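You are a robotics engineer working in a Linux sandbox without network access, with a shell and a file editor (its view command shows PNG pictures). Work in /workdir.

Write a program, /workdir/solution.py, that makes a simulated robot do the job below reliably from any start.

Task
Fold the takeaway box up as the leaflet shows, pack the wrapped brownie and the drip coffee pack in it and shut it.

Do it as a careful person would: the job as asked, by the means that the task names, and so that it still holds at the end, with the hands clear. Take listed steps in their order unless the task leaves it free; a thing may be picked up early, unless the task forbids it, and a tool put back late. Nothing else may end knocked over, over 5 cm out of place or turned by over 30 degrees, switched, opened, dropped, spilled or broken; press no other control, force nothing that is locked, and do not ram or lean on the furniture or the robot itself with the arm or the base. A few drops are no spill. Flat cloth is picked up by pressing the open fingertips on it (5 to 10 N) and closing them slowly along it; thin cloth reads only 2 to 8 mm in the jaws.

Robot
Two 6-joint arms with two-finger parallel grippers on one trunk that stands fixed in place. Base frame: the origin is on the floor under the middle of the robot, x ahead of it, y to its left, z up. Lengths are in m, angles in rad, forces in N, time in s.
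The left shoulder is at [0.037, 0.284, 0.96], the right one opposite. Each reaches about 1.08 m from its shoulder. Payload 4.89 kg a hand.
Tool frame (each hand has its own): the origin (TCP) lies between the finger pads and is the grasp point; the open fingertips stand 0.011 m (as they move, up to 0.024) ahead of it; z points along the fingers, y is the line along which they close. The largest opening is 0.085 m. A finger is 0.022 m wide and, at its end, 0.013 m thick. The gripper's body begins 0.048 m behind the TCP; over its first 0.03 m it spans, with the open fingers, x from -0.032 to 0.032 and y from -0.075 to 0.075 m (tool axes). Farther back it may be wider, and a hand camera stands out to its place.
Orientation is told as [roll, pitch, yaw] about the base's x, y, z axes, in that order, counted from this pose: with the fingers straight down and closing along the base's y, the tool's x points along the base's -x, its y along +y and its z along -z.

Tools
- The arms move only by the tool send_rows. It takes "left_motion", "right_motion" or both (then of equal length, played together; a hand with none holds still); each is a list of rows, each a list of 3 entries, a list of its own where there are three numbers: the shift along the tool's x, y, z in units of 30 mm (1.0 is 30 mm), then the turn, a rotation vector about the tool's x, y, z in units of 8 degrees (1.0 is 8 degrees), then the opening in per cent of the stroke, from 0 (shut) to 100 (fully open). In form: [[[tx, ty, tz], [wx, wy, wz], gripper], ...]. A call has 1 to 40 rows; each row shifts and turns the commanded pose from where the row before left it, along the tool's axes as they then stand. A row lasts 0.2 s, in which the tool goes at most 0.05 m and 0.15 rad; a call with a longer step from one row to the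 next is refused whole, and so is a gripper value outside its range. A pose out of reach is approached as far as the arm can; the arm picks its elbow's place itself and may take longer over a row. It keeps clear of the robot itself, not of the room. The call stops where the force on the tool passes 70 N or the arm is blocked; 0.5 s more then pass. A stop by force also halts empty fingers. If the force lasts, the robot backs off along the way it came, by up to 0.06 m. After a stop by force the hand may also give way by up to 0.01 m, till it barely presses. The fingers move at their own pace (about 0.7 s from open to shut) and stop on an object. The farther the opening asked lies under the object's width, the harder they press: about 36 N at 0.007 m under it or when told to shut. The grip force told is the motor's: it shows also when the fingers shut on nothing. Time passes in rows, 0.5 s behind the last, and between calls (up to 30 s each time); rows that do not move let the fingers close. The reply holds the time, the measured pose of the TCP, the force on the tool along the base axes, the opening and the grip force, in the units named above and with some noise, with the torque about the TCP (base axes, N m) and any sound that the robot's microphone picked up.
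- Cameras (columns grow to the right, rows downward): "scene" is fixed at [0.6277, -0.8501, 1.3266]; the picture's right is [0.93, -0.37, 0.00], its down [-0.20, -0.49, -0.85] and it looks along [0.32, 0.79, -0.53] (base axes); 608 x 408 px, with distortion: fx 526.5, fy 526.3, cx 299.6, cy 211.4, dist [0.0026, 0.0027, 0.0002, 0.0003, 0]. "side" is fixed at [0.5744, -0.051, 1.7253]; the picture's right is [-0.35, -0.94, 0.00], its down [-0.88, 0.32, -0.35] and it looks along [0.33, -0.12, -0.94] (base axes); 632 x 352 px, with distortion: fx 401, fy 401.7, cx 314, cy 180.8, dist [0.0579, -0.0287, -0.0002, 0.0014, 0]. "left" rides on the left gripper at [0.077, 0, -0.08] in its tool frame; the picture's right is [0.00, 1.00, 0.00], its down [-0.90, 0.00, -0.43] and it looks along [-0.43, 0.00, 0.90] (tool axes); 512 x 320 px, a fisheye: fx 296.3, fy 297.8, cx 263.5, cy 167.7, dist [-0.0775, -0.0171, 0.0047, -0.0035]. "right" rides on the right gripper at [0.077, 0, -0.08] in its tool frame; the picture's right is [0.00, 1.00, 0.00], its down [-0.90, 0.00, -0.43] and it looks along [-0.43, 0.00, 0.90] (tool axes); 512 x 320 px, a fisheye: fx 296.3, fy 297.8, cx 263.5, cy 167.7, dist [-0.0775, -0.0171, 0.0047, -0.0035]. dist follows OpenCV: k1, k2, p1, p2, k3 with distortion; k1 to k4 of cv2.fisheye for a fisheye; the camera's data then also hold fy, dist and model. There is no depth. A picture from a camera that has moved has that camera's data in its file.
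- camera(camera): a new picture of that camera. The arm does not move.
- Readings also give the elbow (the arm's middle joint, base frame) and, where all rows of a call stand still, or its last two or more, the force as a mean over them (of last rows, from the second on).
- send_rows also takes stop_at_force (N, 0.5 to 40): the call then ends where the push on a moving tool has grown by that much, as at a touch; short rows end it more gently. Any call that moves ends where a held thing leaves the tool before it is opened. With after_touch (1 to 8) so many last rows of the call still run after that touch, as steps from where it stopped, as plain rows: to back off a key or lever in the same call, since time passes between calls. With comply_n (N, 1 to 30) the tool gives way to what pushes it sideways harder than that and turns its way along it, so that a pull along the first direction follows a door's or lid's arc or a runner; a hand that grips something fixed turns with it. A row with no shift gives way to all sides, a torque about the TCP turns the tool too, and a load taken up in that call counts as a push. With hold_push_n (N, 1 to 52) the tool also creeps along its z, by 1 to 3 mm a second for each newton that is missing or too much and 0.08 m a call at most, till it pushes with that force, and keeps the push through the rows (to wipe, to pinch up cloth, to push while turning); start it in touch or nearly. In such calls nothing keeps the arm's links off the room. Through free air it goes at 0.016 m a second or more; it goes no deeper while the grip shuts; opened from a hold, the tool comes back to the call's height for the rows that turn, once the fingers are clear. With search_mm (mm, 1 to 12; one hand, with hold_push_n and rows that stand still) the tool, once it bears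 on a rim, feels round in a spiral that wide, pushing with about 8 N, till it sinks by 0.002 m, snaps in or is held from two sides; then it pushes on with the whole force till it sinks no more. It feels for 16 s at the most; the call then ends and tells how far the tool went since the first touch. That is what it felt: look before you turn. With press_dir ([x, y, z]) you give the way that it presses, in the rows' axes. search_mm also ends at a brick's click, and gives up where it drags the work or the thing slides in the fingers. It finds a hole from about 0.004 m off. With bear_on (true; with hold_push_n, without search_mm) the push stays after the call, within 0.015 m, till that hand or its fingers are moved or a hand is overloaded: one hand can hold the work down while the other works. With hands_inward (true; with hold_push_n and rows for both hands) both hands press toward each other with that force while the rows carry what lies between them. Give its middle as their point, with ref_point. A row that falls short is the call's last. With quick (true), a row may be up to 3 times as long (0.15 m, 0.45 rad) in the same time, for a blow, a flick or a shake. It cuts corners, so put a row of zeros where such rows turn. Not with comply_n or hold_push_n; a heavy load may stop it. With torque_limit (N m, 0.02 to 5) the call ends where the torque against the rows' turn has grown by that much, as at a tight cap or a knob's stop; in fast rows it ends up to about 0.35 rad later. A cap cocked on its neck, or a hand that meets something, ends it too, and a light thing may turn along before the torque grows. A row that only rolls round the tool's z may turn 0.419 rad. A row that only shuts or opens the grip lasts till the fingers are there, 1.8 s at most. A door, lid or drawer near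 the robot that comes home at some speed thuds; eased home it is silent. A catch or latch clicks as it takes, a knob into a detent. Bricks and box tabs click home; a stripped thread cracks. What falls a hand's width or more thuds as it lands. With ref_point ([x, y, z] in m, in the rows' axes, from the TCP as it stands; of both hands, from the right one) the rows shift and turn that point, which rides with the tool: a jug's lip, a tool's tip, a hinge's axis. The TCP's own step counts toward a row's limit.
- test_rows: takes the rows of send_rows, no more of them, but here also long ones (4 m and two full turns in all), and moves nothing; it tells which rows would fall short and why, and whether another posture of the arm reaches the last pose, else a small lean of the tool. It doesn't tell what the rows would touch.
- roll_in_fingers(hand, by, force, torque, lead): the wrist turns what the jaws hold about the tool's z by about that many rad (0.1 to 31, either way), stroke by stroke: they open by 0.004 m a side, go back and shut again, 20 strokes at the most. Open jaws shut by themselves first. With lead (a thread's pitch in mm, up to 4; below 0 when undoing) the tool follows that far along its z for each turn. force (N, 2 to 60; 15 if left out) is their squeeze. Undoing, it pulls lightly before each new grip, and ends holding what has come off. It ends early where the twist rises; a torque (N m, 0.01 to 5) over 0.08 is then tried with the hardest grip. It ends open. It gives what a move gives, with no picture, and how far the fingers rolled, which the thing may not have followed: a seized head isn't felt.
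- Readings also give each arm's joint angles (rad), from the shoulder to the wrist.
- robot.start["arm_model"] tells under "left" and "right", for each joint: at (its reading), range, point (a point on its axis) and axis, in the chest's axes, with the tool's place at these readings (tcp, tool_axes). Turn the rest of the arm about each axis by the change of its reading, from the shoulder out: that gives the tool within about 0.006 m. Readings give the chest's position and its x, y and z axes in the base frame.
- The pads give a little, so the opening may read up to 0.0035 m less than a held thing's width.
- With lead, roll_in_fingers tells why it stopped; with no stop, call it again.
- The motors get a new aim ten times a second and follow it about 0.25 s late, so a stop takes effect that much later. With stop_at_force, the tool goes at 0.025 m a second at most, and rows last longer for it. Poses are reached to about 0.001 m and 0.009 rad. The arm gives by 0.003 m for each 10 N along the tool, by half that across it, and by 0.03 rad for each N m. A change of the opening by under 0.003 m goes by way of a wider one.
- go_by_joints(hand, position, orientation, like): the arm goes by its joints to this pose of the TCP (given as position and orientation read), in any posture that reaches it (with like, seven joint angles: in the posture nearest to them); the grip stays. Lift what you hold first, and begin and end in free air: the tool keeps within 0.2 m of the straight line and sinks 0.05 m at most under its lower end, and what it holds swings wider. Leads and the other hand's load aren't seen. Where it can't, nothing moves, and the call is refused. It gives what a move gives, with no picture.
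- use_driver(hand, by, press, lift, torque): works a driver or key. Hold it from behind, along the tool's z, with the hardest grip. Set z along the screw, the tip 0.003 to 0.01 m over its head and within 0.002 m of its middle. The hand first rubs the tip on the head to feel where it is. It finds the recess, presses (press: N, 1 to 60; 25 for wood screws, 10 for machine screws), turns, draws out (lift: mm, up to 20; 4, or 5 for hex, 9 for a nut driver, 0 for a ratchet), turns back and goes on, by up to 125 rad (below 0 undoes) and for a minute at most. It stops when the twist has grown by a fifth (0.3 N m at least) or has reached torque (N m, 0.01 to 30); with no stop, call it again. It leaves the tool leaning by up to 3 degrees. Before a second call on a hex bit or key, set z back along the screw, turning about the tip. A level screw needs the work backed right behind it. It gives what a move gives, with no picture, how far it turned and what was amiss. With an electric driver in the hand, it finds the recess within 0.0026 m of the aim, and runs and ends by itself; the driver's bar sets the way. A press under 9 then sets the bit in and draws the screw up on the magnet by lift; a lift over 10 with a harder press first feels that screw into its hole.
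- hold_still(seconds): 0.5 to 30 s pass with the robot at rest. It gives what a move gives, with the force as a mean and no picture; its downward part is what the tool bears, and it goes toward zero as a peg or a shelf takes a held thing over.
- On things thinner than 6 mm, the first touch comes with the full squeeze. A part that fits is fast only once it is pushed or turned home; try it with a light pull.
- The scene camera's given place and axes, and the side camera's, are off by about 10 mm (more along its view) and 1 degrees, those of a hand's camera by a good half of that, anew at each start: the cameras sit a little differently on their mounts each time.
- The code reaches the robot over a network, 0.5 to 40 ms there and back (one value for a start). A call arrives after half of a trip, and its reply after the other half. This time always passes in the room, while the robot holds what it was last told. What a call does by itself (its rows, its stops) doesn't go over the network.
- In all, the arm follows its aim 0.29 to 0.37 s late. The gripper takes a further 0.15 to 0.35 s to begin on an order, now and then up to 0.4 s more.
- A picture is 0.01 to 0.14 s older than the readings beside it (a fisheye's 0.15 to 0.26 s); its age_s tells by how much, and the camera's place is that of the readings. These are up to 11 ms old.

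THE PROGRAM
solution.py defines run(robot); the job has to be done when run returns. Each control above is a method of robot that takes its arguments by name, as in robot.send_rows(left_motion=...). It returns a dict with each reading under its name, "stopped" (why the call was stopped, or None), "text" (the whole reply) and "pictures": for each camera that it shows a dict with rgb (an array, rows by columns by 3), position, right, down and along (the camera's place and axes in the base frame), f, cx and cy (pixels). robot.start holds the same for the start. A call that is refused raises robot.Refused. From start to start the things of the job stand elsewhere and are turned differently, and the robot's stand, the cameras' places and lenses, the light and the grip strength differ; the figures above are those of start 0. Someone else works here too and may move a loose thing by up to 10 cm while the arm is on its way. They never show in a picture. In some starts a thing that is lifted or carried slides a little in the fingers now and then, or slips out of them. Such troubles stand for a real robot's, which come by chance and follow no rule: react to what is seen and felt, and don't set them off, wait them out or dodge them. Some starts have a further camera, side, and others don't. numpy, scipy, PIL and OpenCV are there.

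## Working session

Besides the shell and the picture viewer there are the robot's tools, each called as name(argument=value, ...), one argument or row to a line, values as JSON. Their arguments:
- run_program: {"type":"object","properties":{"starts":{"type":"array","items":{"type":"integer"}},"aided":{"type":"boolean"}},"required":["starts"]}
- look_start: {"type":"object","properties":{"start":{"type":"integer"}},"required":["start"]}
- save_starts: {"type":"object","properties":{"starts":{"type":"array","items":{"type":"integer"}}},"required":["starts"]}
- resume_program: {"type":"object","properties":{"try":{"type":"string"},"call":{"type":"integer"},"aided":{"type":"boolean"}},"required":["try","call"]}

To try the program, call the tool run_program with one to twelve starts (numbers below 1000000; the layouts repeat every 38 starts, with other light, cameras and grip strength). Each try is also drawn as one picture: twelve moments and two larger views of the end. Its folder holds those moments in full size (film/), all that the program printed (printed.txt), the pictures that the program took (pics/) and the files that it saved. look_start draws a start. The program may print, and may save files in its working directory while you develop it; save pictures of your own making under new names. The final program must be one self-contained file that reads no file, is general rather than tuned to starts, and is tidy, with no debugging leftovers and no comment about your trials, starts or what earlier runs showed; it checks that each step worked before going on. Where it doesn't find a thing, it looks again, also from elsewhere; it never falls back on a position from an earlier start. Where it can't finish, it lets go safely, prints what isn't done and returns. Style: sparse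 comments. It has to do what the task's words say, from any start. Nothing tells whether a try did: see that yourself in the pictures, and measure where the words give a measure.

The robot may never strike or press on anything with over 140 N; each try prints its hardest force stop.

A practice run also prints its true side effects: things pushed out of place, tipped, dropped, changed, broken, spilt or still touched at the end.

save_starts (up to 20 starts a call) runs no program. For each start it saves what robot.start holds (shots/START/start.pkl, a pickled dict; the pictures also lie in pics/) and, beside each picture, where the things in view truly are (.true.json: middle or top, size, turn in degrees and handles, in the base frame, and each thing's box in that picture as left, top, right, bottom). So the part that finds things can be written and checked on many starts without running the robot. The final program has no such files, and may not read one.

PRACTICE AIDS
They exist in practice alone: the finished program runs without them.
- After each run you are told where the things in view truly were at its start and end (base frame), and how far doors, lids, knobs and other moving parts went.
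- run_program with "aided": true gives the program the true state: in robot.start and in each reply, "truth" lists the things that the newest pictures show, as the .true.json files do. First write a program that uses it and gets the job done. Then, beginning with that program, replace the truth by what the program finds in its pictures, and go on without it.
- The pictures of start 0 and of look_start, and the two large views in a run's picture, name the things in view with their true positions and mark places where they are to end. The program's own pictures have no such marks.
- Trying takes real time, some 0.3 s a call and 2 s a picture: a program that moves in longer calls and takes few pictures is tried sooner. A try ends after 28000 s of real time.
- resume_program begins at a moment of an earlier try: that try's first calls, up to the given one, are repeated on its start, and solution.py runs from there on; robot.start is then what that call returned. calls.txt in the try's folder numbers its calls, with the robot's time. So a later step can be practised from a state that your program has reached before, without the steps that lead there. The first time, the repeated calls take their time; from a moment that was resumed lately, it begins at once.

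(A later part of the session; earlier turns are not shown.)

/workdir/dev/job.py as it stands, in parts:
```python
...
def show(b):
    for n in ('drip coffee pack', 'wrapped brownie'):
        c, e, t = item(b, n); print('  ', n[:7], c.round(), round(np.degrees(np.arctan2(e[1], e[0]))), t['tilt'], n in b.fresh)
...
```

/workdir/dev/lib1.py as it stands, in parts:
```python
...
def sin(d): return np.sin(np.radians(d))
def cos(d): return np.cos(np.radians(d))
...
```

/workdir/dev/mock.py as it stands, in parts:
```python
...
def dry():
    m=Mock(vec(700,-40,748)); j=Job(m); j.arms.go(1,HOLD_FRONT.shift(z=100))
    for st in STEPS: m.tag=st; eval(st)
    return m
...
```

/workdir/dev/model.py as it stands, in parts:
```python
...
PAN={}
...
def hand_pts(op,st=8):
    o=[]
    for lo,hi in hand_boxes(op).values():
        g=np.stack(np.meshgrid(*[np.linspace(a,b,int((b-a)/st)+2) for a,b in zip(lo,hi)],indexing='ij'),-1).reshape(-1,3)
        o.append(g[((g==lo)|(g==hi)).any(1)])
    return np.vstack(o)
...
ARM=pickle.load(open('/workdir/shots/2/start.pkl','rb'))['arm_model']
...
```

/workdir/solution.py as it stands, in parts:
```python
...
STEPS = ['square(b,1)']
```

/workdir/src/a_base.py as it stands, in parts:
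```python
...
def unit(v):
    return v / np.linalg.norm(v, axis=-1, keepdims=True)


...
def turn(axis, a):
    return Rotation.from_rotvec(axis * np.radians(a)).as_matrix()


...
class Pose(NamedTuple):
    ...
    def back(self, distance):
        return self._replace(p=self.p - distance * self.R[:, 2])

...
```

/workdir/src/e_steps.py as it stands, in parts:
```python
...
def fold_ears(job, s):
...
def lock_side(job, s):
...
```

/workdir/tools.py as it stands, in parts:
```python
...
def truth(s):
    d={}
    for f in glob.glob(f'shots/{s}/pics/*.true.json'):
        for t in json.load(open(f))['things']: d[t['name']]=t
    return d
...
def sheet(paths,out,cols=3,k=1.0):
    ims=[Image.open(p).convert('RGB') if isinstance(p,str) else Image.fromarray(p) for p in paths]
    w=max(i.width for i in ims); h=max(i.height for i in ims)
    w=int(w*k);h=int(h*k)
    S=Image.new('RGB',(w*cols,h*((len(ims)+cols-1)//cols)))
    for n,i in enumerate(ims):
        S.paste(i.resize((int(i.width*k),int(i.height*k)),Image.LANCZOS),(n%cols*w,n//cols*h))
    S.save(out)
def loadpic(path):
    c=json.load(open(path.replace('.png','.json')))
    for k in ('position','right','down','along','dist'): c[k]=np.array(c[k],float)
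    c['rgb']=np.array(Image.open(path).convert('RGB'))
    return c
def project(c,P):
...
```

```bash
cd /workdir; cat > dev/scan.py <<'EOF'
import sys; sys.path[:0]=['/workdir','/workdir/dev']
from mock import *
import model as M
J=M.J
def rod(ax,a):
    K=np.array([[0,-ax[2],ax[1]],[ax[2],0,-ax[0]],[-ax[1],ax[0],0]])
    return np.eye(3)+np.sin(a)[:,None,None]*K+(1-np.cos(a))[:,None,None]*(K@K)
def fk(h,q):
    m=M.ARM[h]; n=len(q); R=np.tile(np.eye(3),(n,1,1)); t=np.tile(vec(0,0,.96),(n,1)); P=[];Ax=[]
    for i,j in enumerate(J):
        p=vec(*m['point'][j]); ax=unit(vec(*m['axis'][j])); P.append(R@p+t); Ax.append(R@ax)
        Rj=rod(ax,q[:,i]-m['at'][j]); t=np.einsum('nij,nj->ni',R,p-Rj@p)+t; R=R@Rj
    return R@vec(*m['tcp'])+t,R@np.array(m['tool_axes']).T,np.stack(P,1),np.stack(Ax,1)
def ik(h,q,p,R,it=4):
    for _ in range(it):
        a,b,P,Ax=fk(h,q); e=np.c_[p-a,.2*Rotation.from_matrix(R@b.transpose(0,2,1)).as_rotvec()]
        Jm=np.concatenate([np.cross(Ax,a[:,None]-P),.2*Ax],2).transpose(0,2,1)
        dq=np.einsum('nji,nj->ni',Jm,np.linalg.solve(Jm@Jm.transpose(0,2,1)+1e-5*np.eye(6),e[...,None])[...,0])
        q=q+np.clip(dq,-.3,.3); q[:,2]=np.maximum(q[:,2],.05)
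    a,b,P,Ax=fk(h,q); return q,np.linalg.norm(p-a,axis=1)*1e3,P,Ax,a,b
def body(P,Ax,a,b):
    seg=lambda x,y,n,r:[(x+(y-x)*k,r) for k in np.linspace(0,1,n)]
    return seg(P[:,1],P[:,2],6,.06)+seg(P[:,2],P[:,3],9,.05)+seg(P[:,3],P[:,4],2,.05)+seg(P[:,4],P[:,5],2,.05)+seg(P[:,5],a-b[:,:,2]*.12,3,.045)
def scan(G,m,skip=('pack',)):
    G=np.array(G,float); n=len(G); Q=rod(Z,np.radians(G[:,2])); O=np.c_[G[:,:2],np.full(n,748)]
    q={s:np.tile(np.array(M.ARM[h]['at'])[J],(n,1)) for s,h in HAND.items()}; B={}; out={}
    def note(k,v,tag):
        o=out.setdefault(k,[np.full(n,1e9),np.full(n,'',object)]); w=v<o[0]; o[0][w]=v[w]; o[1][w]=tag
    for i,(tag,P,moved) in enumerate(m.log):
        for s,h in HAND.items():
            if s not in moved and i: continue
            q0=q[s]; q[s],e,*r=ik(h,q[s],(O+Q@P[s].p)/1e3,Q@P[s].R,30 if not i else 3); B[s]=body(*r)
            if tag.startswith(skip) or i<3: continue
            t=tag[:9]+h[0]
            note('elb',np.degrees(q[s][:,2])-e,t); note('wr',np.degrees(np.arcsin(np.abs(np.sin(q[s][:,4])))),t); note('dq',-np.degrees(np.abs(q[s]-q0).max(1)),t)
            note('low',np.min([(p[:,2]-r_)*1e3-748 for p,r_ in B[s][:-2]],0),t)
        if i%2==0 and not tag.startswith(skip):
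            a=np.stack([p for p,_ in B[1]],1); b=np.stack([p for p,_ in B[-1]],1); r=np.array([r for _,r in B[1]])
            note('arms',(np.linalg.norm(a[:,:,None]-b[:,None],axis=3)-r[:,None]-r).min((1,2))*1e3,tag[:9])
    return out
if __name__=='__main__':
    m=dry(); G=eval(sys.argv[1]); out=scan(G,m)
    for i,g in enumerate(G): print(g,' '.join(f'{k}={v[0][i]:.0f}({v[1][i]})' for k,v in out.items()))
EOF
python3 -c "
import pickle,numpy as np
a=pickle.load(open('shots/2/start.pkl','rb'))['arm_model']['right']
for k,v in a.items(): print(k,np.round(v,3).tolist() if not isinstance(v,str) else v)"
time python3 dev/scan.py "[(x,y,a) for x,y,a in [(700,-40,0),(660,-40,0),(730,-40,0),(760,-40,0),(730,10,0),(730,60,0),(700,60,0),(730,-140,0),(700,-140,0),(629,-205,45),(600,-150,45),(660,-170,45),(700,-134,45),(629,-205,30),(629,-205,15),(680,-150,30),(680,-150,15),(680,-150,0),(700,-40,20),(700,-40,-20)]]"
```

```text
at [0.031, 0.216, 0.0, 1.502, 1.717, 1.571, 0.031]
range [[-2.967, 2.967], [-1.658, 1.955], [0.0, 0.0], [0.035, 2.862], [-1.152, 4.765], [-2.967, 2.967], [-3.054, 3.054]]
point [[0.06, -0.42, 0.0], [0.056, -0.282, 0.0], [0.056, -0.282, 0.0], [0.151, -0.41, 0.415], [0.538, -0.398, 0.358], [0.534, -0.271, 0.358], [0.634, -0.268, 0.258]]
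axis [[0.0, 0.0, 1.0], [-0.031, 1.0, 0.0], [0.0, 0.0, 0.0], [-0.031, 1.0, 0.0], [0.031, -1.0, 0.0], [-1.0, -0.031, 0.0], [0.0, -0.0, -1.0]]
(700, -40, 0) arms=64(lock_side) elb=20(raise_bacr) wr=24(lock_sidel) dq=-19(raise_bacr) low=54(lock_sidel)
(660, -40, 0) arms=64(lock_side) elb=41(raise_bacr) wr=25(lock_sidel) dq=-15(fold_wingl) low=54(lock_sidel)
(730, -40, 0) arms=64(lock_side) elb=-184(raise_bacr) wr=24(lock_sidel) dq=-26(fold_flapr) low=-57(raise_bacr)
(760, -40, 0) arms=63(raise_fro) elb=-800(raise_bacr) wr=5(raise_bacr) dq=-52(raise_bacr) low=-650(raise_bacr)
(730, 10, 0) arms=58(raise_fro) elb=-240(raise_bacr) wr=25(lock_sider) dq=-26(fold_flapr) low=-115(raise_bacr)
(730, 60, 0) arms=52(raise_fro) elb=-358(raise_bacr) wr=24(lock_sider) dq=-29(raise_bacr) low=-216(raise_bacr)
(700, 60, 0) arms=53(raise_fro) elb=10(raise_bacr) wr=24(lock_sider) dq=-24(raise_bacr) low=54(lock_sidel)
(730, -140, 0) arms=64(lock_side) elb=-223(fold_flapr) wr=21(fold_flapr) dq=-32(fold_wingr) low=-95(fold_flapr)
(700, -140, 0) arms=64(lock_side) elb=18(fold_flapr) wr=21(fold_flapr) dq=-19(raise_bacr) low=54(lock_sidel)
(629, -205, 45) arms=-1(take_left) elb=-888(fold_flapr) wr=1(fold_wingr) dq=-52(fold_wingr) low=-655(fold_earsr)
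(600, -150, 45) arms=-30(tuck_flap) elb=-1035(fold_wingr) wr=1(fold_wingr) dq=-52(raise_bacr) low=-729(fold_wingr)
(660, -170, 45) arms=3(take_left) elb=-897(fold_wingr) wr=0(fold_wingr) dq=-52(raise_bacr) low=-655(fold_wingr)
(700, -134, 45) arms=-29(tuck_flap) elb=-987(fold_wingr) wr=3(fold_wingr) dq=-52(raise_bacr) low=-709(fold_wingr)
(629, -205, 30) arms=-58(fold_wing) elb=-993(fold_wingr) wr=3(fold_wingr) dq=-52(fold_flapr) low=-748(fold_wingr)
(629, -205, 15) arms=46(take_left) elb=-147(fold_flapr) wr=17(fold_wingl) dq=-32(fold_wingr) low=-22(fold_flapr)
(680, -150, 30) arms=7(fold_flap) elb=-944(fold_wingr) wr=0(raise_bacr) dq=-52(fold_flapr) low=-705(fold_wingr)
(680, -150, 15) arms=54(take_left) elb=-847(fold_wingr) wr=1(fold_flapr) dq=-52(fold_wingr) low=-655(fold_wingr)
(680, -150, 0) arms=64(lock_side) elb=31(fold_flapr) wr=20(fold_flapr) dq=-17(fold_wingl) low=54(lock_sidel)
(700, -40, 20) arms=61(take_left) elb=-849(fold_flapr) wr=0(fold_flapr) dq=-52(raise_bacr) low=-674(fold_flapr)
(700, -40, -20) arms=32(raise_fro) elb=-797(fold_wingl) wr=1(fold_wingl) dq=-52(fold_wingl) low=-647(fold_wingl)Traceback (most recent call last):
  File "<string>", line 4, in <module>
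    for k,v in a.items(): print(k,np.round(v,3).tolist() if not isinstance(v,str) else v)
                                  ~~~~~~~~^^^^^
    return _wrapfunc(a, 'round', decimals=decimals, out=out)
    return _wrapit(obj, method, *args, **kwds)
    result = getattr(arr, method)(*args, **kwds)
numpy._core._exceptions._UFuncOutputCastingError: Cannot cast ufunc 'multiply' output from dtype('float64') to dtype('bool') with casting rule 'same_kind'

real	0m12.930s
user	0m12.963s
sys	0m0.176s
```

```bash
cd /workdir; cat > dev/scan2.py <<'EOF'
import sys; sys.path[:0]=['/workdir','/workdir/dev']
from scan import *
m=dry(); G=eval(sys.argv[1]); log=m.log; only=sys.argv[2:] 
print(' '*18,*[f'{str(g).replace(" ",""):>17}' for g in G])
for st in STEPS:
    if st.startswith(('pack','free')) or only and not st.startswith(tuple(only)): continue
    m.log=[l for l in log if l[0]==st]; o=scan(G,m)
    print(f'{st:18}',*[f"{max(-99,o['elb'][0][i]):4.0f}{o['elb'][1][i][-1]}{o['wr'][0][i]:3.0f}{o['wr'][1][i][-1]}{o['arms'][0][i]:4.0f}   |" for i in range(len(G))])
EOF
python3 dev/scan2.py "[(700,-40,0),(735,-40,0),(735,10,0),(735,-140,0),(735,-40,-15),(629,-205,45),(700,-134,45),(640,-150,25)]"; python3 -c "
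from tools import *
for s in (0,1,2,4,8,16):
    t=truth(s)
    for n,v in t.items():
        if not n.startswith(('takeaway box ','wrapped','drip')): print(s,n,v.get('centre'),v.get('size'),v.get('yaw'),v.get('foot_top_z'))
"
```

```text
                         (700,-40,0)       (735,-40,0)        (735,10,0)      (735,-140,0)     (735,-40,-15)     (629,-205,45)     (700,-134,45)     (640,-150,25)
raise_back(j)        20r 45r  98   |  -99r 45r  98   |  -99r 42r  98   |  -99r 46r  98   |   48r 38r  98   |  -99r 41r  20   |  -99r  9r  12   |  -99r 22r  34   |
raise_front(j)       72l 58r  65   |   64l 58r  64   |   70l 58r  58   |   48l 59r  74   |   59l 59r  39   |   36l 49r  74   |   43l 53r  74   |   66l 60r  74   |
fold_ears(j,-1)      72l 37r 120   |   64l 37r 120   |   66r 37r 120   |   48l 39r 120   |   58l 37r 120   |  -99r 46r 120   |  -99r 44r 120   |   41r 48r 120   |
fold_ears(j,1)       74l 37l 120   |   65l 37l 120   |   67l 37l 120   |   53l 37l 120   |   28l 38l 120   |   70l 65l  96   |   55r 58l 104   |   76l 44l 120   |
square_walls(j)      70l 57l 104   |   62l 57l 103   |   65l 56l 109   |   51l 58l  91   |   41l 55l 111   |   48l 46l  40   |   59l 45l  42   |   85l 46l  58   |
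raise_side(j,1)      74l 58l  88   |   66l 58l  88   |   72l 58l  88   |   51l 59l  88   |   61l 59l  88   |   68l 81l  17   |   67l 78l  27   |   74l 69l  58   |
lock_side(j,1)       76l 24l  64   |   69l 24l  64   |   74l 25l  64   |   54l 24l  64   |   58l 30l  64   |   72l 77l  28   |   71l 63l  37   |   78l 36l  64   |
take_left_wall(j)    84r 58r  70   |   77r 58r  70   |   72r 58r  70   |   71l 59r  70   |   81l 59r  70   |   66r 73r  -1   |   45r 71r   7   |   82l 65r  38   |
raise_side(j,-1)     82r 58r  84   |   75r 58r  84   |   70r 58r  84   |   83r 59r  84   |   79r 59r  84   |   64r 73r  84   |   41r 71r  84   |   80r 65r  84   |
lock_side(j,-1)      84r 27r  72   |   77r 26r  72   |   72r 25r  72   |   81r 31r  72   |   81r 24r  72   |  -99r 32r  41   |  -99r 46r  48   |   52r 46r  72   |
fold_flap(j)         24r 27r 171   |  -99r 28r 171   |  -99r 29r 171   |  -99r 21r 171   |   56r 24r 171   |  -99r 31r 170   |  -99r  8r  55   |  -99r 10r  53   |
fold_wing(j,-1)      36r 32r 102   |   13r 32r 102   |   12r 29r 102   |  -99r 37r 102   |   60r 22r 102   |  -99r  1r 102   |  -99r  2r  58   |  -99r 10r  -2   |
take_right_wall(j)   90l 58l  69   |   84l 58l  69   |   87r 58l  69   |   71l 59l  69   |   71l 59l  69   |   69l 78r  29   |   72l 78r  39   |   83l 69l  69   |
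fold_wing(j,1)       35l 27l 102   |    8l 27l 102   |   14l 30l 102   |  -23l 22l 102   |  -99l  2l 102   |   69l 38l  85   |   69l 30l  95   |   76l 18l 102   |
swing_lid(j)         45l 58l 142   |   32l 58l 142   |   39l 58l 142   |  -92l 59l 142   |  -99l 59l 142   |   69r 74r 135   |   47r 72r 142   |   69l 68r 142   |
tuck_flap(j)         74l 58l  89   |   66l 58l  89   |   71l 58l  89   |   53l 59l  89   |   56l 59l  89   |   74r 64l  89   |   54r 63l  89   |   83l 60l  89   |
square_box(j)        61l 58l 124   |   52l 58l 124   |   58l 58l 124   |   34l 59l 124   |   41l 59l 124   |   73r 74r 124   |   54r 72r 124   |   74l 68r 124   |
0 takeaway box [0.798, -0.142, 0.749] [0.176, 0.088, 0.003] -90.0 [0.748, 0.751]
1 takeaway box [0.629, -0.205, 0.749] [0.176, 0.088, 0.003] -45.0 [0.748, 0.751]
2 takeaway box [0.75, -0.04, 0.749] [0.176, 0.088, 0.003] -90.0 [0.748, 0.751]
4 takeaway box [0.7, -0.134, 0.749] [0.176, 0.088, 0.003] -45.0 [0.748, 0.751]
4 box board [0.76, -0.074, 0.744] [0.76, 0.42, 0.008] -45.0 [0.74, 0.748]
4 rental dock leaflet [0.473, 0.536, 1.418] [0.42, 0.193, 0.265] -45.0 [1.285, 1.55]
8 takeaway box [0.832, 0.004, 0.749] [0.176, 0.088, 0.003] 139.0 [0.748, 0.751]
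16 takeaway box [0.8, 0.01, 0.749] [0.176, 0.088, 0.003] -90.0 [0.748, 0.751]
```

```bash
cd /workdir; cat > dev/foot.py <<'EOF'
import sys; sys.path[:0]=['/workdir','/workdir/dev']
from mock import *
import model as M, cv2
from tools import truth
m=dry(); im=np.full((900,800,3),255,np.uint8); px=lambda P:np.c_[400-P[:,1],500-P[:,0]].astype(np.int32)
for n,p in M.PAN.items(): cv2.polylines(im,[px(p[3])],True,(0,0,0))
col={'raise_back':(255,0,0),'raise_fron':(0,160,0),'fold_ears(':(0,0,255),'raise_side':(200,0,200),'lock_side(':(0,200,200)}
far={}
for tag,P,moved in m.log:
    if tag.startswith('pack'): continue
    for s in moved:
        Q=M.hand_pts(P[s].gap,6)@P[s].R.T+P[s].p
        for x,y in px(Q[Q[:,2]<21]): cv2.circle(im,(int(x),int(y)),2,col.get(tag[:10],(90,90,90)),-1)
        w=P[s].back(250).p; cv2.circle(im,tuple(int(a) for a in px(w[None])[0]),1,(0,0,0) if w[2]<200 else (170,170,170),-1)
for s in range(38):
    t=truth(s); b=t['takeaway box']; c=np.array(b['centre'])*1e3; a=b['yaw']+90
    if abs(a)>50: continue
    if s not in (1,4): a=0
    for n in ('wrapped brownie','drip coffee pack'):
        i=t[n]; d=turn(Z,-a)@(np.array(i['centre'])*1e3-c)+(50,0,0); e=turn(Z,i['yaw']-a); L,W=np.array(i['size'][:2])*500
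        cv2.polylines(im,[px(d+vec((L,W,0),(-L,W,0),(-L,-W,0),(L,-W,0))@e.T)],True,(0,120,255)); cv2.putText(im,str(s),tuple(int(a) for a in px(d[None])[0]),0,.35,(0,60,160))
for k in range(-400,501,100): cv2.putText(im,str(k),(0,500-k),0,.4,(0,0,0)); cv2.putText(im,str(k),(390-k,890),0,.4,(0,0,0))
cv2.imwrite('v/a.png',im)
EOF
python3 dev/foot.py; python3 -c "
import pickle,numpy as np
for h in ('left','right'):
  a=pickle.load(open('shots/2/start.pkl','rb'))['arm_model'][h]
  for k,v in a.items(): print(k,v)"
```

```text
at [0.07889, 0.22585, 0.0, 1.60745, 1.83329, 1.5708, 0.07889]
range [[-2.96706, 2.96706], [-1.65806, 1.95477], [0.0, 0.0], [0.03491, 2.86234], [-1.15192, 4.76475], [-2.96706, 2.96706], [-3.05433, 3.05433]]
point [[0.06, 0.42, 0.0], [0.0491, 0.2824, 0.0], [0.0491, 0.2824, 0.0], [0.1543, 0.4055, 0.4142], [0.5317, 0.3757, 0.3125], [0.5217, 0.2491, 0.3125], [0.6214, 0.2412, 0.2125]]
axis [[0.0, 0.0, -1.0], [0.0789, 0.9969, 0.0], [0.0, 0.0, 0.0], [0.0789, 0.9969, 0.0], [-0.0789, -0.9969, 0.0], [0.9969, -0.0789, 0.0], [0.0, 0.0, 1.0]]
slides [False, False, False, False, False, False, False]
tcp [0.6214, 0.2412, 0.0705]
tool_axes [[-1.0, 0.0, 0.0], [0.0, 1.0, 0.0], [0.0, 0.0, -1.0]]
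at [0.03089, 0.21572, 0.0, 1.50168, 1.7174, 1.5708, 0.03089]
range [[-2.96706, 2.96706], [-1.65806, 1.95477], [0.0, 0.0], [0.03491, 2.86234], [-1.15192, 4.76475], [-2.96706, 2.96706], [-3.05433, 3.05433]]
point [[0.06, -0.42, 0.0], [0.0557, -0.2821, 0.0], [0.0557, -0.2821, 0.0], [0.1508, -0.4102, 0.4151], [0.5384, -0.3982, 0.3579], [0.5344, -0.2713, 0.3579], [0.6344, -0.2682, 0.2579]]
axis [[0.0, 0.0, 1.0], [-0.0309, 0.9995, 0.0], [0.0, 0.0, 0.0], [-0.0309, 0.9995, 0.0], [0.0309, -0.9995, 0.0], [-0.9995, -0.0309, 0.0], [0.0, -0.0001, -1.0]]
slides [False, False, False, False, False, False, False]
tcp [0.6344, -0.2682, 0.1158]
tool_axes [[-1.0, 0.0, 0.0], [0.0, 1.0, -0.0001], [0.0, -0.0001, -1.0]]
```

View /workdir/v/a.png

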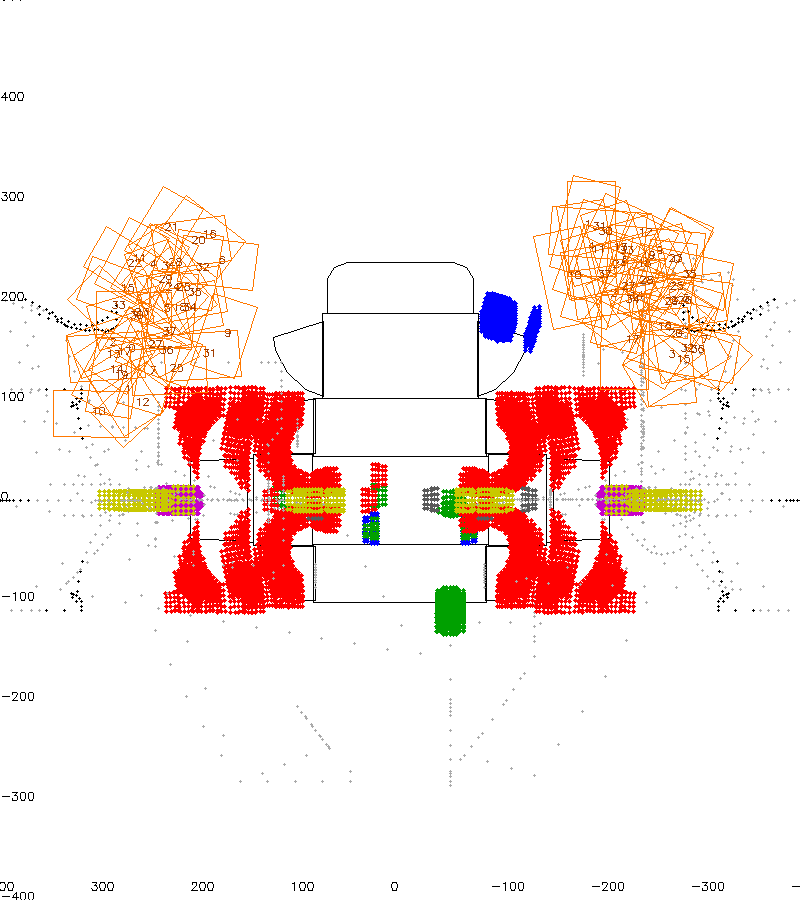

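```bash
cd /workdir; cat > dev/col.py <<'EOF'
import sys; sys.path[:0]=['/workdir']
from tools import *
rows=[]
for s in range(38):
    t=truth(s); b=t['takeaway box']; a=np.radians(b['yaw']+90); Q=np.array([[np.cos(a),-np.sin(a),0],[np.sin(a),np.cos(a),0],[0,0,1]])
    for cam in ('scene','side','left','right'):
        c=loadpic(glob.glob(f'shots/{s}/pics/*_{cam}.png')[0])
        def med(P):
            uv=project(c,np.array(b['centre'])+np.array(P)@Q.T/1e3).round().astype(int); h,w=c['rgb'].shape[:2]
            uv=uv[(uv[:,0]>=0)&(uv[:,0]<w)&(uv[:,1]>=0)&(uv[:,1]<h)]
            return np.median(c['rgb'][uv[:,1],uv[:,0]],0) if len(uv)>20 else np.full(3,np.nan)
        card=med([(u,v,0) for u in range(-60,160,10) for v in range(-50,51,10)]); wood=med([(u,v*k,0) for k in (1,-1) for u in range(-90,60,10) for v in range(250,300,10)]+[(u,v,0) for u in range(265,290,8) for v in range(-100,100,10)])
        rows.append((s,cam,card,wood))
for cam in ('scene','side','left','right'):
    print(cam)
    print(' '.join(f"{s}:{c[0]:.0f}/{c[2]/c[0]:.2f},{w[0]:.0f}/{w[2]/w[0]:.2f}" for s,n,c,w in rows if n==cam and np.isfinite(c[0]+w[0])))
EOF
python3 dev/col.py; python3 -c "
from tools import *
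import glob
f=[p for r in ('054','056','059','062') for p in sorted(glob.glob(f'runs/{r}*/pics/*.png'))]
f=[p for p in f if 'left' in p or 'right' in p][:6]+[p for p in f if 'scene' in p][::3][:3]
print(f); sheet(f,'v/a.png',3,1)"
```

```text
scene
0:138/0.75,100/0.22 1:224/0.73,159/0.16 2:172/0.76,124/0.17 3:181/0.80,138/0.21 4:247/0.75,174/0.21 5:171/0.82,124/0.24 6:189/0.94,129/0.26 7:194/0.78,132/0.19 8:193/0.81,128/0.22 9:230/0.76,154/0.21 10:228/0.79,149/0.21 11:225/0.82,171/0.19 12:184/0.77,125/0.23 13:231/0.75,160/0.21 14:236/0.76,148/0.22 15:202/0.79,149/0.21 16:232/0.83,170/0.22 17:233/0.82,167/0.25 18:217/0.81,148/0.20 19:182/0.75,136/0.21 20:202/0.80,142/0.16 21:228/0.79,165/0.24 22:217/0.68,157/0.18 23:193/0.80,140/0.24 24:221/0.76,151/0.19 25:184/0.81,137/0.19 26:217/0.83,142/0.24 27:191/0.78,136/0.20 28:217/0.76,157/0.24 29:241/0.78,168/0.18 30:227/0.85,161/0.24 31:183/0.79,134/0.18 32:226/0.83,161/0.25 33:224/0.77,156/0.21 34:232/0.81,158/0.25 35:178/0.78,135/0.16 36:198/0.83,127/0.34 37:231/0.77,163/0.20
side
0:186/0.78,137/0.19 1:237/0.78,167/0.22 2:209/0.72,159/0.19 3:210/0.79,160/0.21 4:222/0.91,156/0.27 5:239/0.83,179/0.23 6:221/0.76,143/0.21 7:228/0.81,163/0.21 8:192/0.80,129/0.21 9:236/0.80,154/0.23 10:219/0.78,148/0.22 11:246/0.91,185/0.26 12:187/0.81,136/0.22 13:225/0.80,155/0.23 14:249/0.77,170/0.21 15:198/0.76,137/0.20 16:225/0.87,164/0.23 17:237/0.85,173/0.25 18:222/0.84,148/0.24 19:223/0.78,161/0.22 20:183/0.84,120/0.23 21:238/0.78,159/0.23 22:214/0.75,155/0.22 23:211/0.77,153/0.20 24:205/0.77,144/0.22 25:193/0.77,142/0.19 26:214/0.93,140/0.29 27:211/0.76,137/0.23 28:254/0.81,176/0.24 29:230/0.82,162/0.24 30:242/0.83,170/0.26 31:211/0.77,147/0.20 32:227/0.91,166/0.26 33:245/0.84,177/0.25 34:254/0.78,170/0.22 35:183/0.77,130/0.20 36:188/0.80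,120/0.22 37:229/0.82,162/0.25
left
0:198/0.72,132/0.24 1:244/0.78,184/0.20 2:226/0.83,160/0.28 3:243/0.86,47/0.98 4:254/0.91,206/0.26 5:231/0.78,172/0.23 6:241/0.82,167/0.24 7:254/0.81,186/0.22 8:210/0.80,137/0.23 9:142/0.85,157/0.22 10:247/0.82,160/0.24 11:252/0.97,196/0.26 12:227/0.78,158/0.27 13:202/0.81,150/0.25 14:255/0.84,177/0.31 15:255/0.79,193/0.24 16:239/0.92,184/0.28 17:255/0.93,191/0.25 18:94/0.98,140/0.27 19:123/1.01,170/0.22 20:254/0.98,211/0.27 21:247/0.93,67/0.60 22:194/0.79,144/0.24 23:229/0.87,162/0.30 24:255/0.83,190/0.28 25:233/0.84,152/0.30 26:217/0.86,150/0.27 27:233/0.79,169/0.22 28:247/0.89,47/0.81 29:254/0.87,194/0.25 30:243/0.93,202/0.30 31:245/0.84,171/0.25 32:219/0.86,164/0.28 33:237/1.00,190/0.28 34:220/0.83,157/0.25 35:220/0.74,148/0.25 36:102/1.00,131/0.22 37:106/0.88,175/0.23
right
0:168/0.83,151/0.24 1:229/0.77,162/0.22 2:207/0.78,156/0.23 3:237/0.80,170/0.27 4:251/0.77,175/0.23 5:233/0.84,182/0.27 6:225/0.80,151/0.23 7:197/0.83,23/0.87 8:210/0.85,144/0.28 9:96/0.92,147/0.25 10:249/0.84,186/0.23 11:255/0.91,185/0.31 12:232/0.74,171/0.25 13:254/0.86,187/0.27 14:255/0.91,200/0.25 15:255/0.78,192/0.22 16:255/1.00,226/0.25 17:255/0.89,192/0.29 18:89/0.90,154/0.24 19:195/0.82,47/0.57 20:228/0.87,146/0.29 21:248/0.79,171/0.23 22:251/0.73,177/0.25 23:242/0.77,183/0.25 24:86/1.09,150/0.23 25:33/1.02,158/0.25 26:255/0.84,168/0.30 27:229/0.79,155/0.28 28:214/0.84,150/0.26 29:234/0.84,154/0.31 30:253/0.88,193/0.30 31:221/0.76,158/0.23 32:215/0.85,161/0.27 33:76/0.89,190/0.22 34:255/0.92,212/0.27 35:196/0.78,133/0.25 36:208/0.85,139/0.27 37:202/0.85,157/0.26
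['runs/054_start2/pics/237_right.png', 'runs/056_start2/pics/302_right.png', 'runs/059_start2/pics/305_right.png', 'runs/059_start2/pics/320_right.png', 'runs/059_start2/pics/326_right.png', 'runs/059_start2/pics/340_left.png', 'runs/054_start2/pics/236_scene.png', 'runs/056_start2/pics/296_scene.png', 'runs/059_start2/pics/378_scene.png']
```

View /workdir/v/a.png

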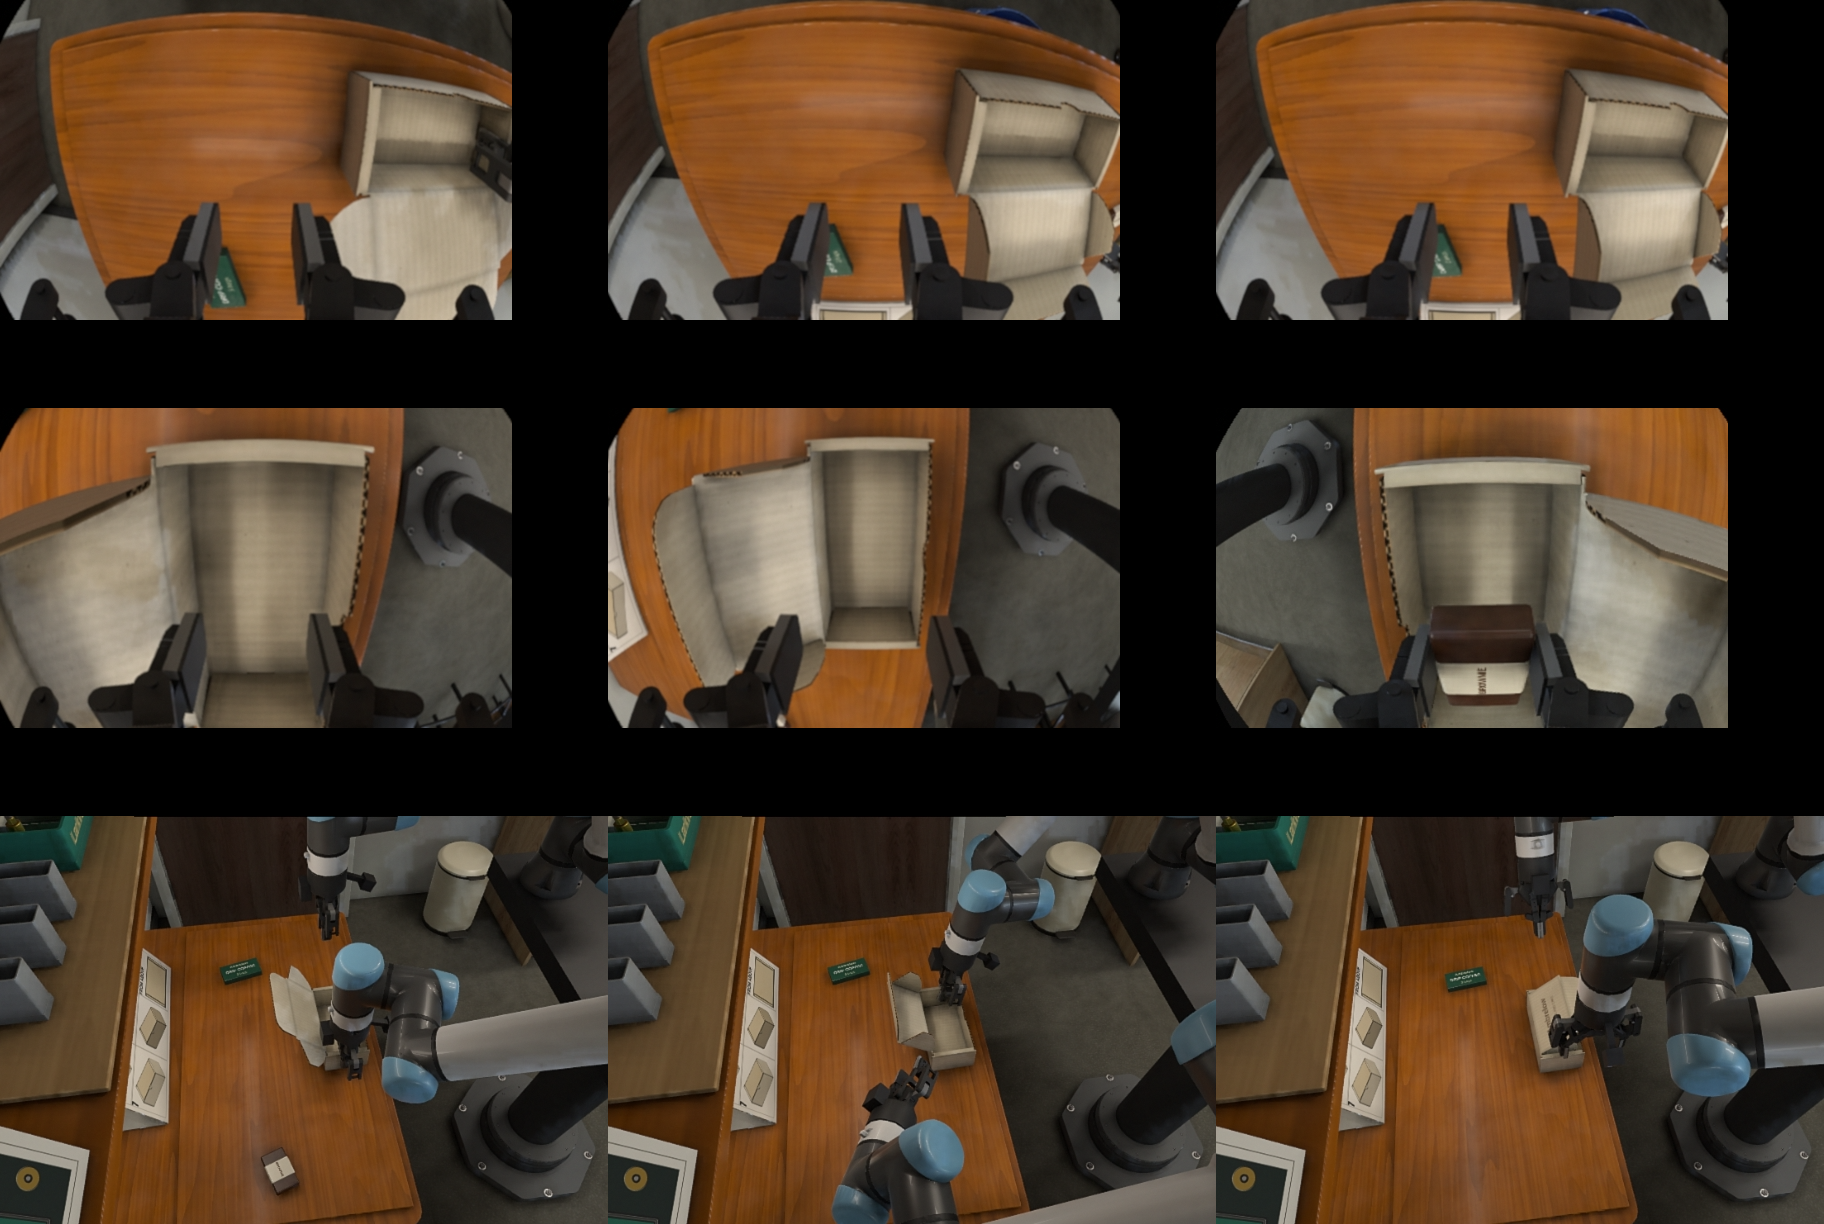

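```bash
cd /workdir; ls; ls src dev; wc -l src/*.py; cat src/a_base.py
```

```text
__pycache__
dev
mk.sh
pics
runs
shots
solution.py
src
start0
tools.py
v
dev:
chk.py
col.py
e1.py
e10.py
e11.py
e12.py
e13.py
e14.py
e15.py
e16.py
e17.py
e18.py
e19.py
e2.py
e20.py
e21.py
e22.py
e23.py
e24.py
e25.py
e3.py
e4.py
e5.py
e6.py
e7.py
e8.py
e9.py
foot.py
job.py
lib0.py
lib1.py
mock.py
model.py
plan.py
scan.py
scan2.py

src:
a_base.py
c_arms.py
d_poses.py
e_steps.py
  101 src/a_base.py
  120 src/c_arms.py
  158 src/d_poses.py
  321 src/e_steps.py
  700 total
"""Folds the takeaway box, packs the coffee and the brownie and shuts the lid.

Lengths are in mm and angles in degrees. The box's frame has its origin on the board under the
middle of the floor, u toward the lid, v to the left and z up. A side s is +1 (left) or -1 (right).
"""
import re
from typing import NamedTuple

import cv2
import numpy as np
from scipy.spatial.transform import Rotation

LEFT, RIGHT = 1, -1
HAND = {LEFT: 'left', RIGHT: 'right'}
U, V, Z = np.eye(3)
UPRIGHT = np.diag([-1.0, 1.0, -1.0])


class Failed(Exception):
    pass


def vec(*values):
    return np.array(values, float)


def unit(v):
    return v / np.linalg.norm(v, axis=-1, keepdims=True)


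def sin(a):
    return np.sin(np.radians(a))


def cos(a):
    return np.cos(np.radians(a))


def way(a):
    return vec(cos(a), 0, sin(a))


def heading(a):
    return vec(cos(a), sin(a), 0)


def wrap(a, period=360):
    return (a + period / 2) % period - period / 2


def turn(axis, a):
    return Rotation.from_rotvec(axis * np.radians(a)).as_matrix()


def frame(z, y):
    z = unit(z)
    y = unit(y - z * (y @ z))
    return np.column_stack([np.cross(y, z), y, z])


def lean(ahead=0, left=0, spin=0):
    """Fingers down, the hand's body leaning toward +u and +v."""
    return turn(V, ahead) @ turn(U, -left) @ turn(Z, spin) @ UPRIGHT


def tip_length(gap):
    return np.interp(gap, (0, 20.6, 42.9, 64, 85), (23.9, 24.0, 22.0, 17.9, 10.9))


class Pose(NamedTuple):
    p: np.ndarray
    R: np.ndarray
    gap: float = 0

    def shift(self, u=0, v=0, z=0):
        return self._replace(p=self.p + (u, v, z))

    def back(self, distance):
        return self._replace(p=self.p - distance * self.R[:, 2])

    def opened(self, gap):
        return self._replace(gap=gap)

    def height(self):
        half, tip = self.gap / 2, tip_length(self.gap)
        corners = np.abs(self.R[2, :2]) @ vec((11, 9), (half + 6.35, half + 13))
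        return self.p[2] + (self.R[2, 2] * vec(tip, tip - 4) - corners).min()

    def at_height(self, z):
        return self.shift(z=z - self.height())

    def toward(self, other, share):
        step = Rotation.from_matrix(self.R.T @ other.R).as_rotvec()
        return Pose(self.p + share * (other.p - self.p), self.R @ Rotation.from_rotvec(share * step).as_matrix(), other.gap)


def tip_at(point, R, gap=0, x=0, y=0, up=0):
    """The pose that brings the finger's point (x, y, up from its tip) to this point."""
    return Pose(vec(*point) - R @ vec(x, y, tip_length(gap) - up), R, gap)
```

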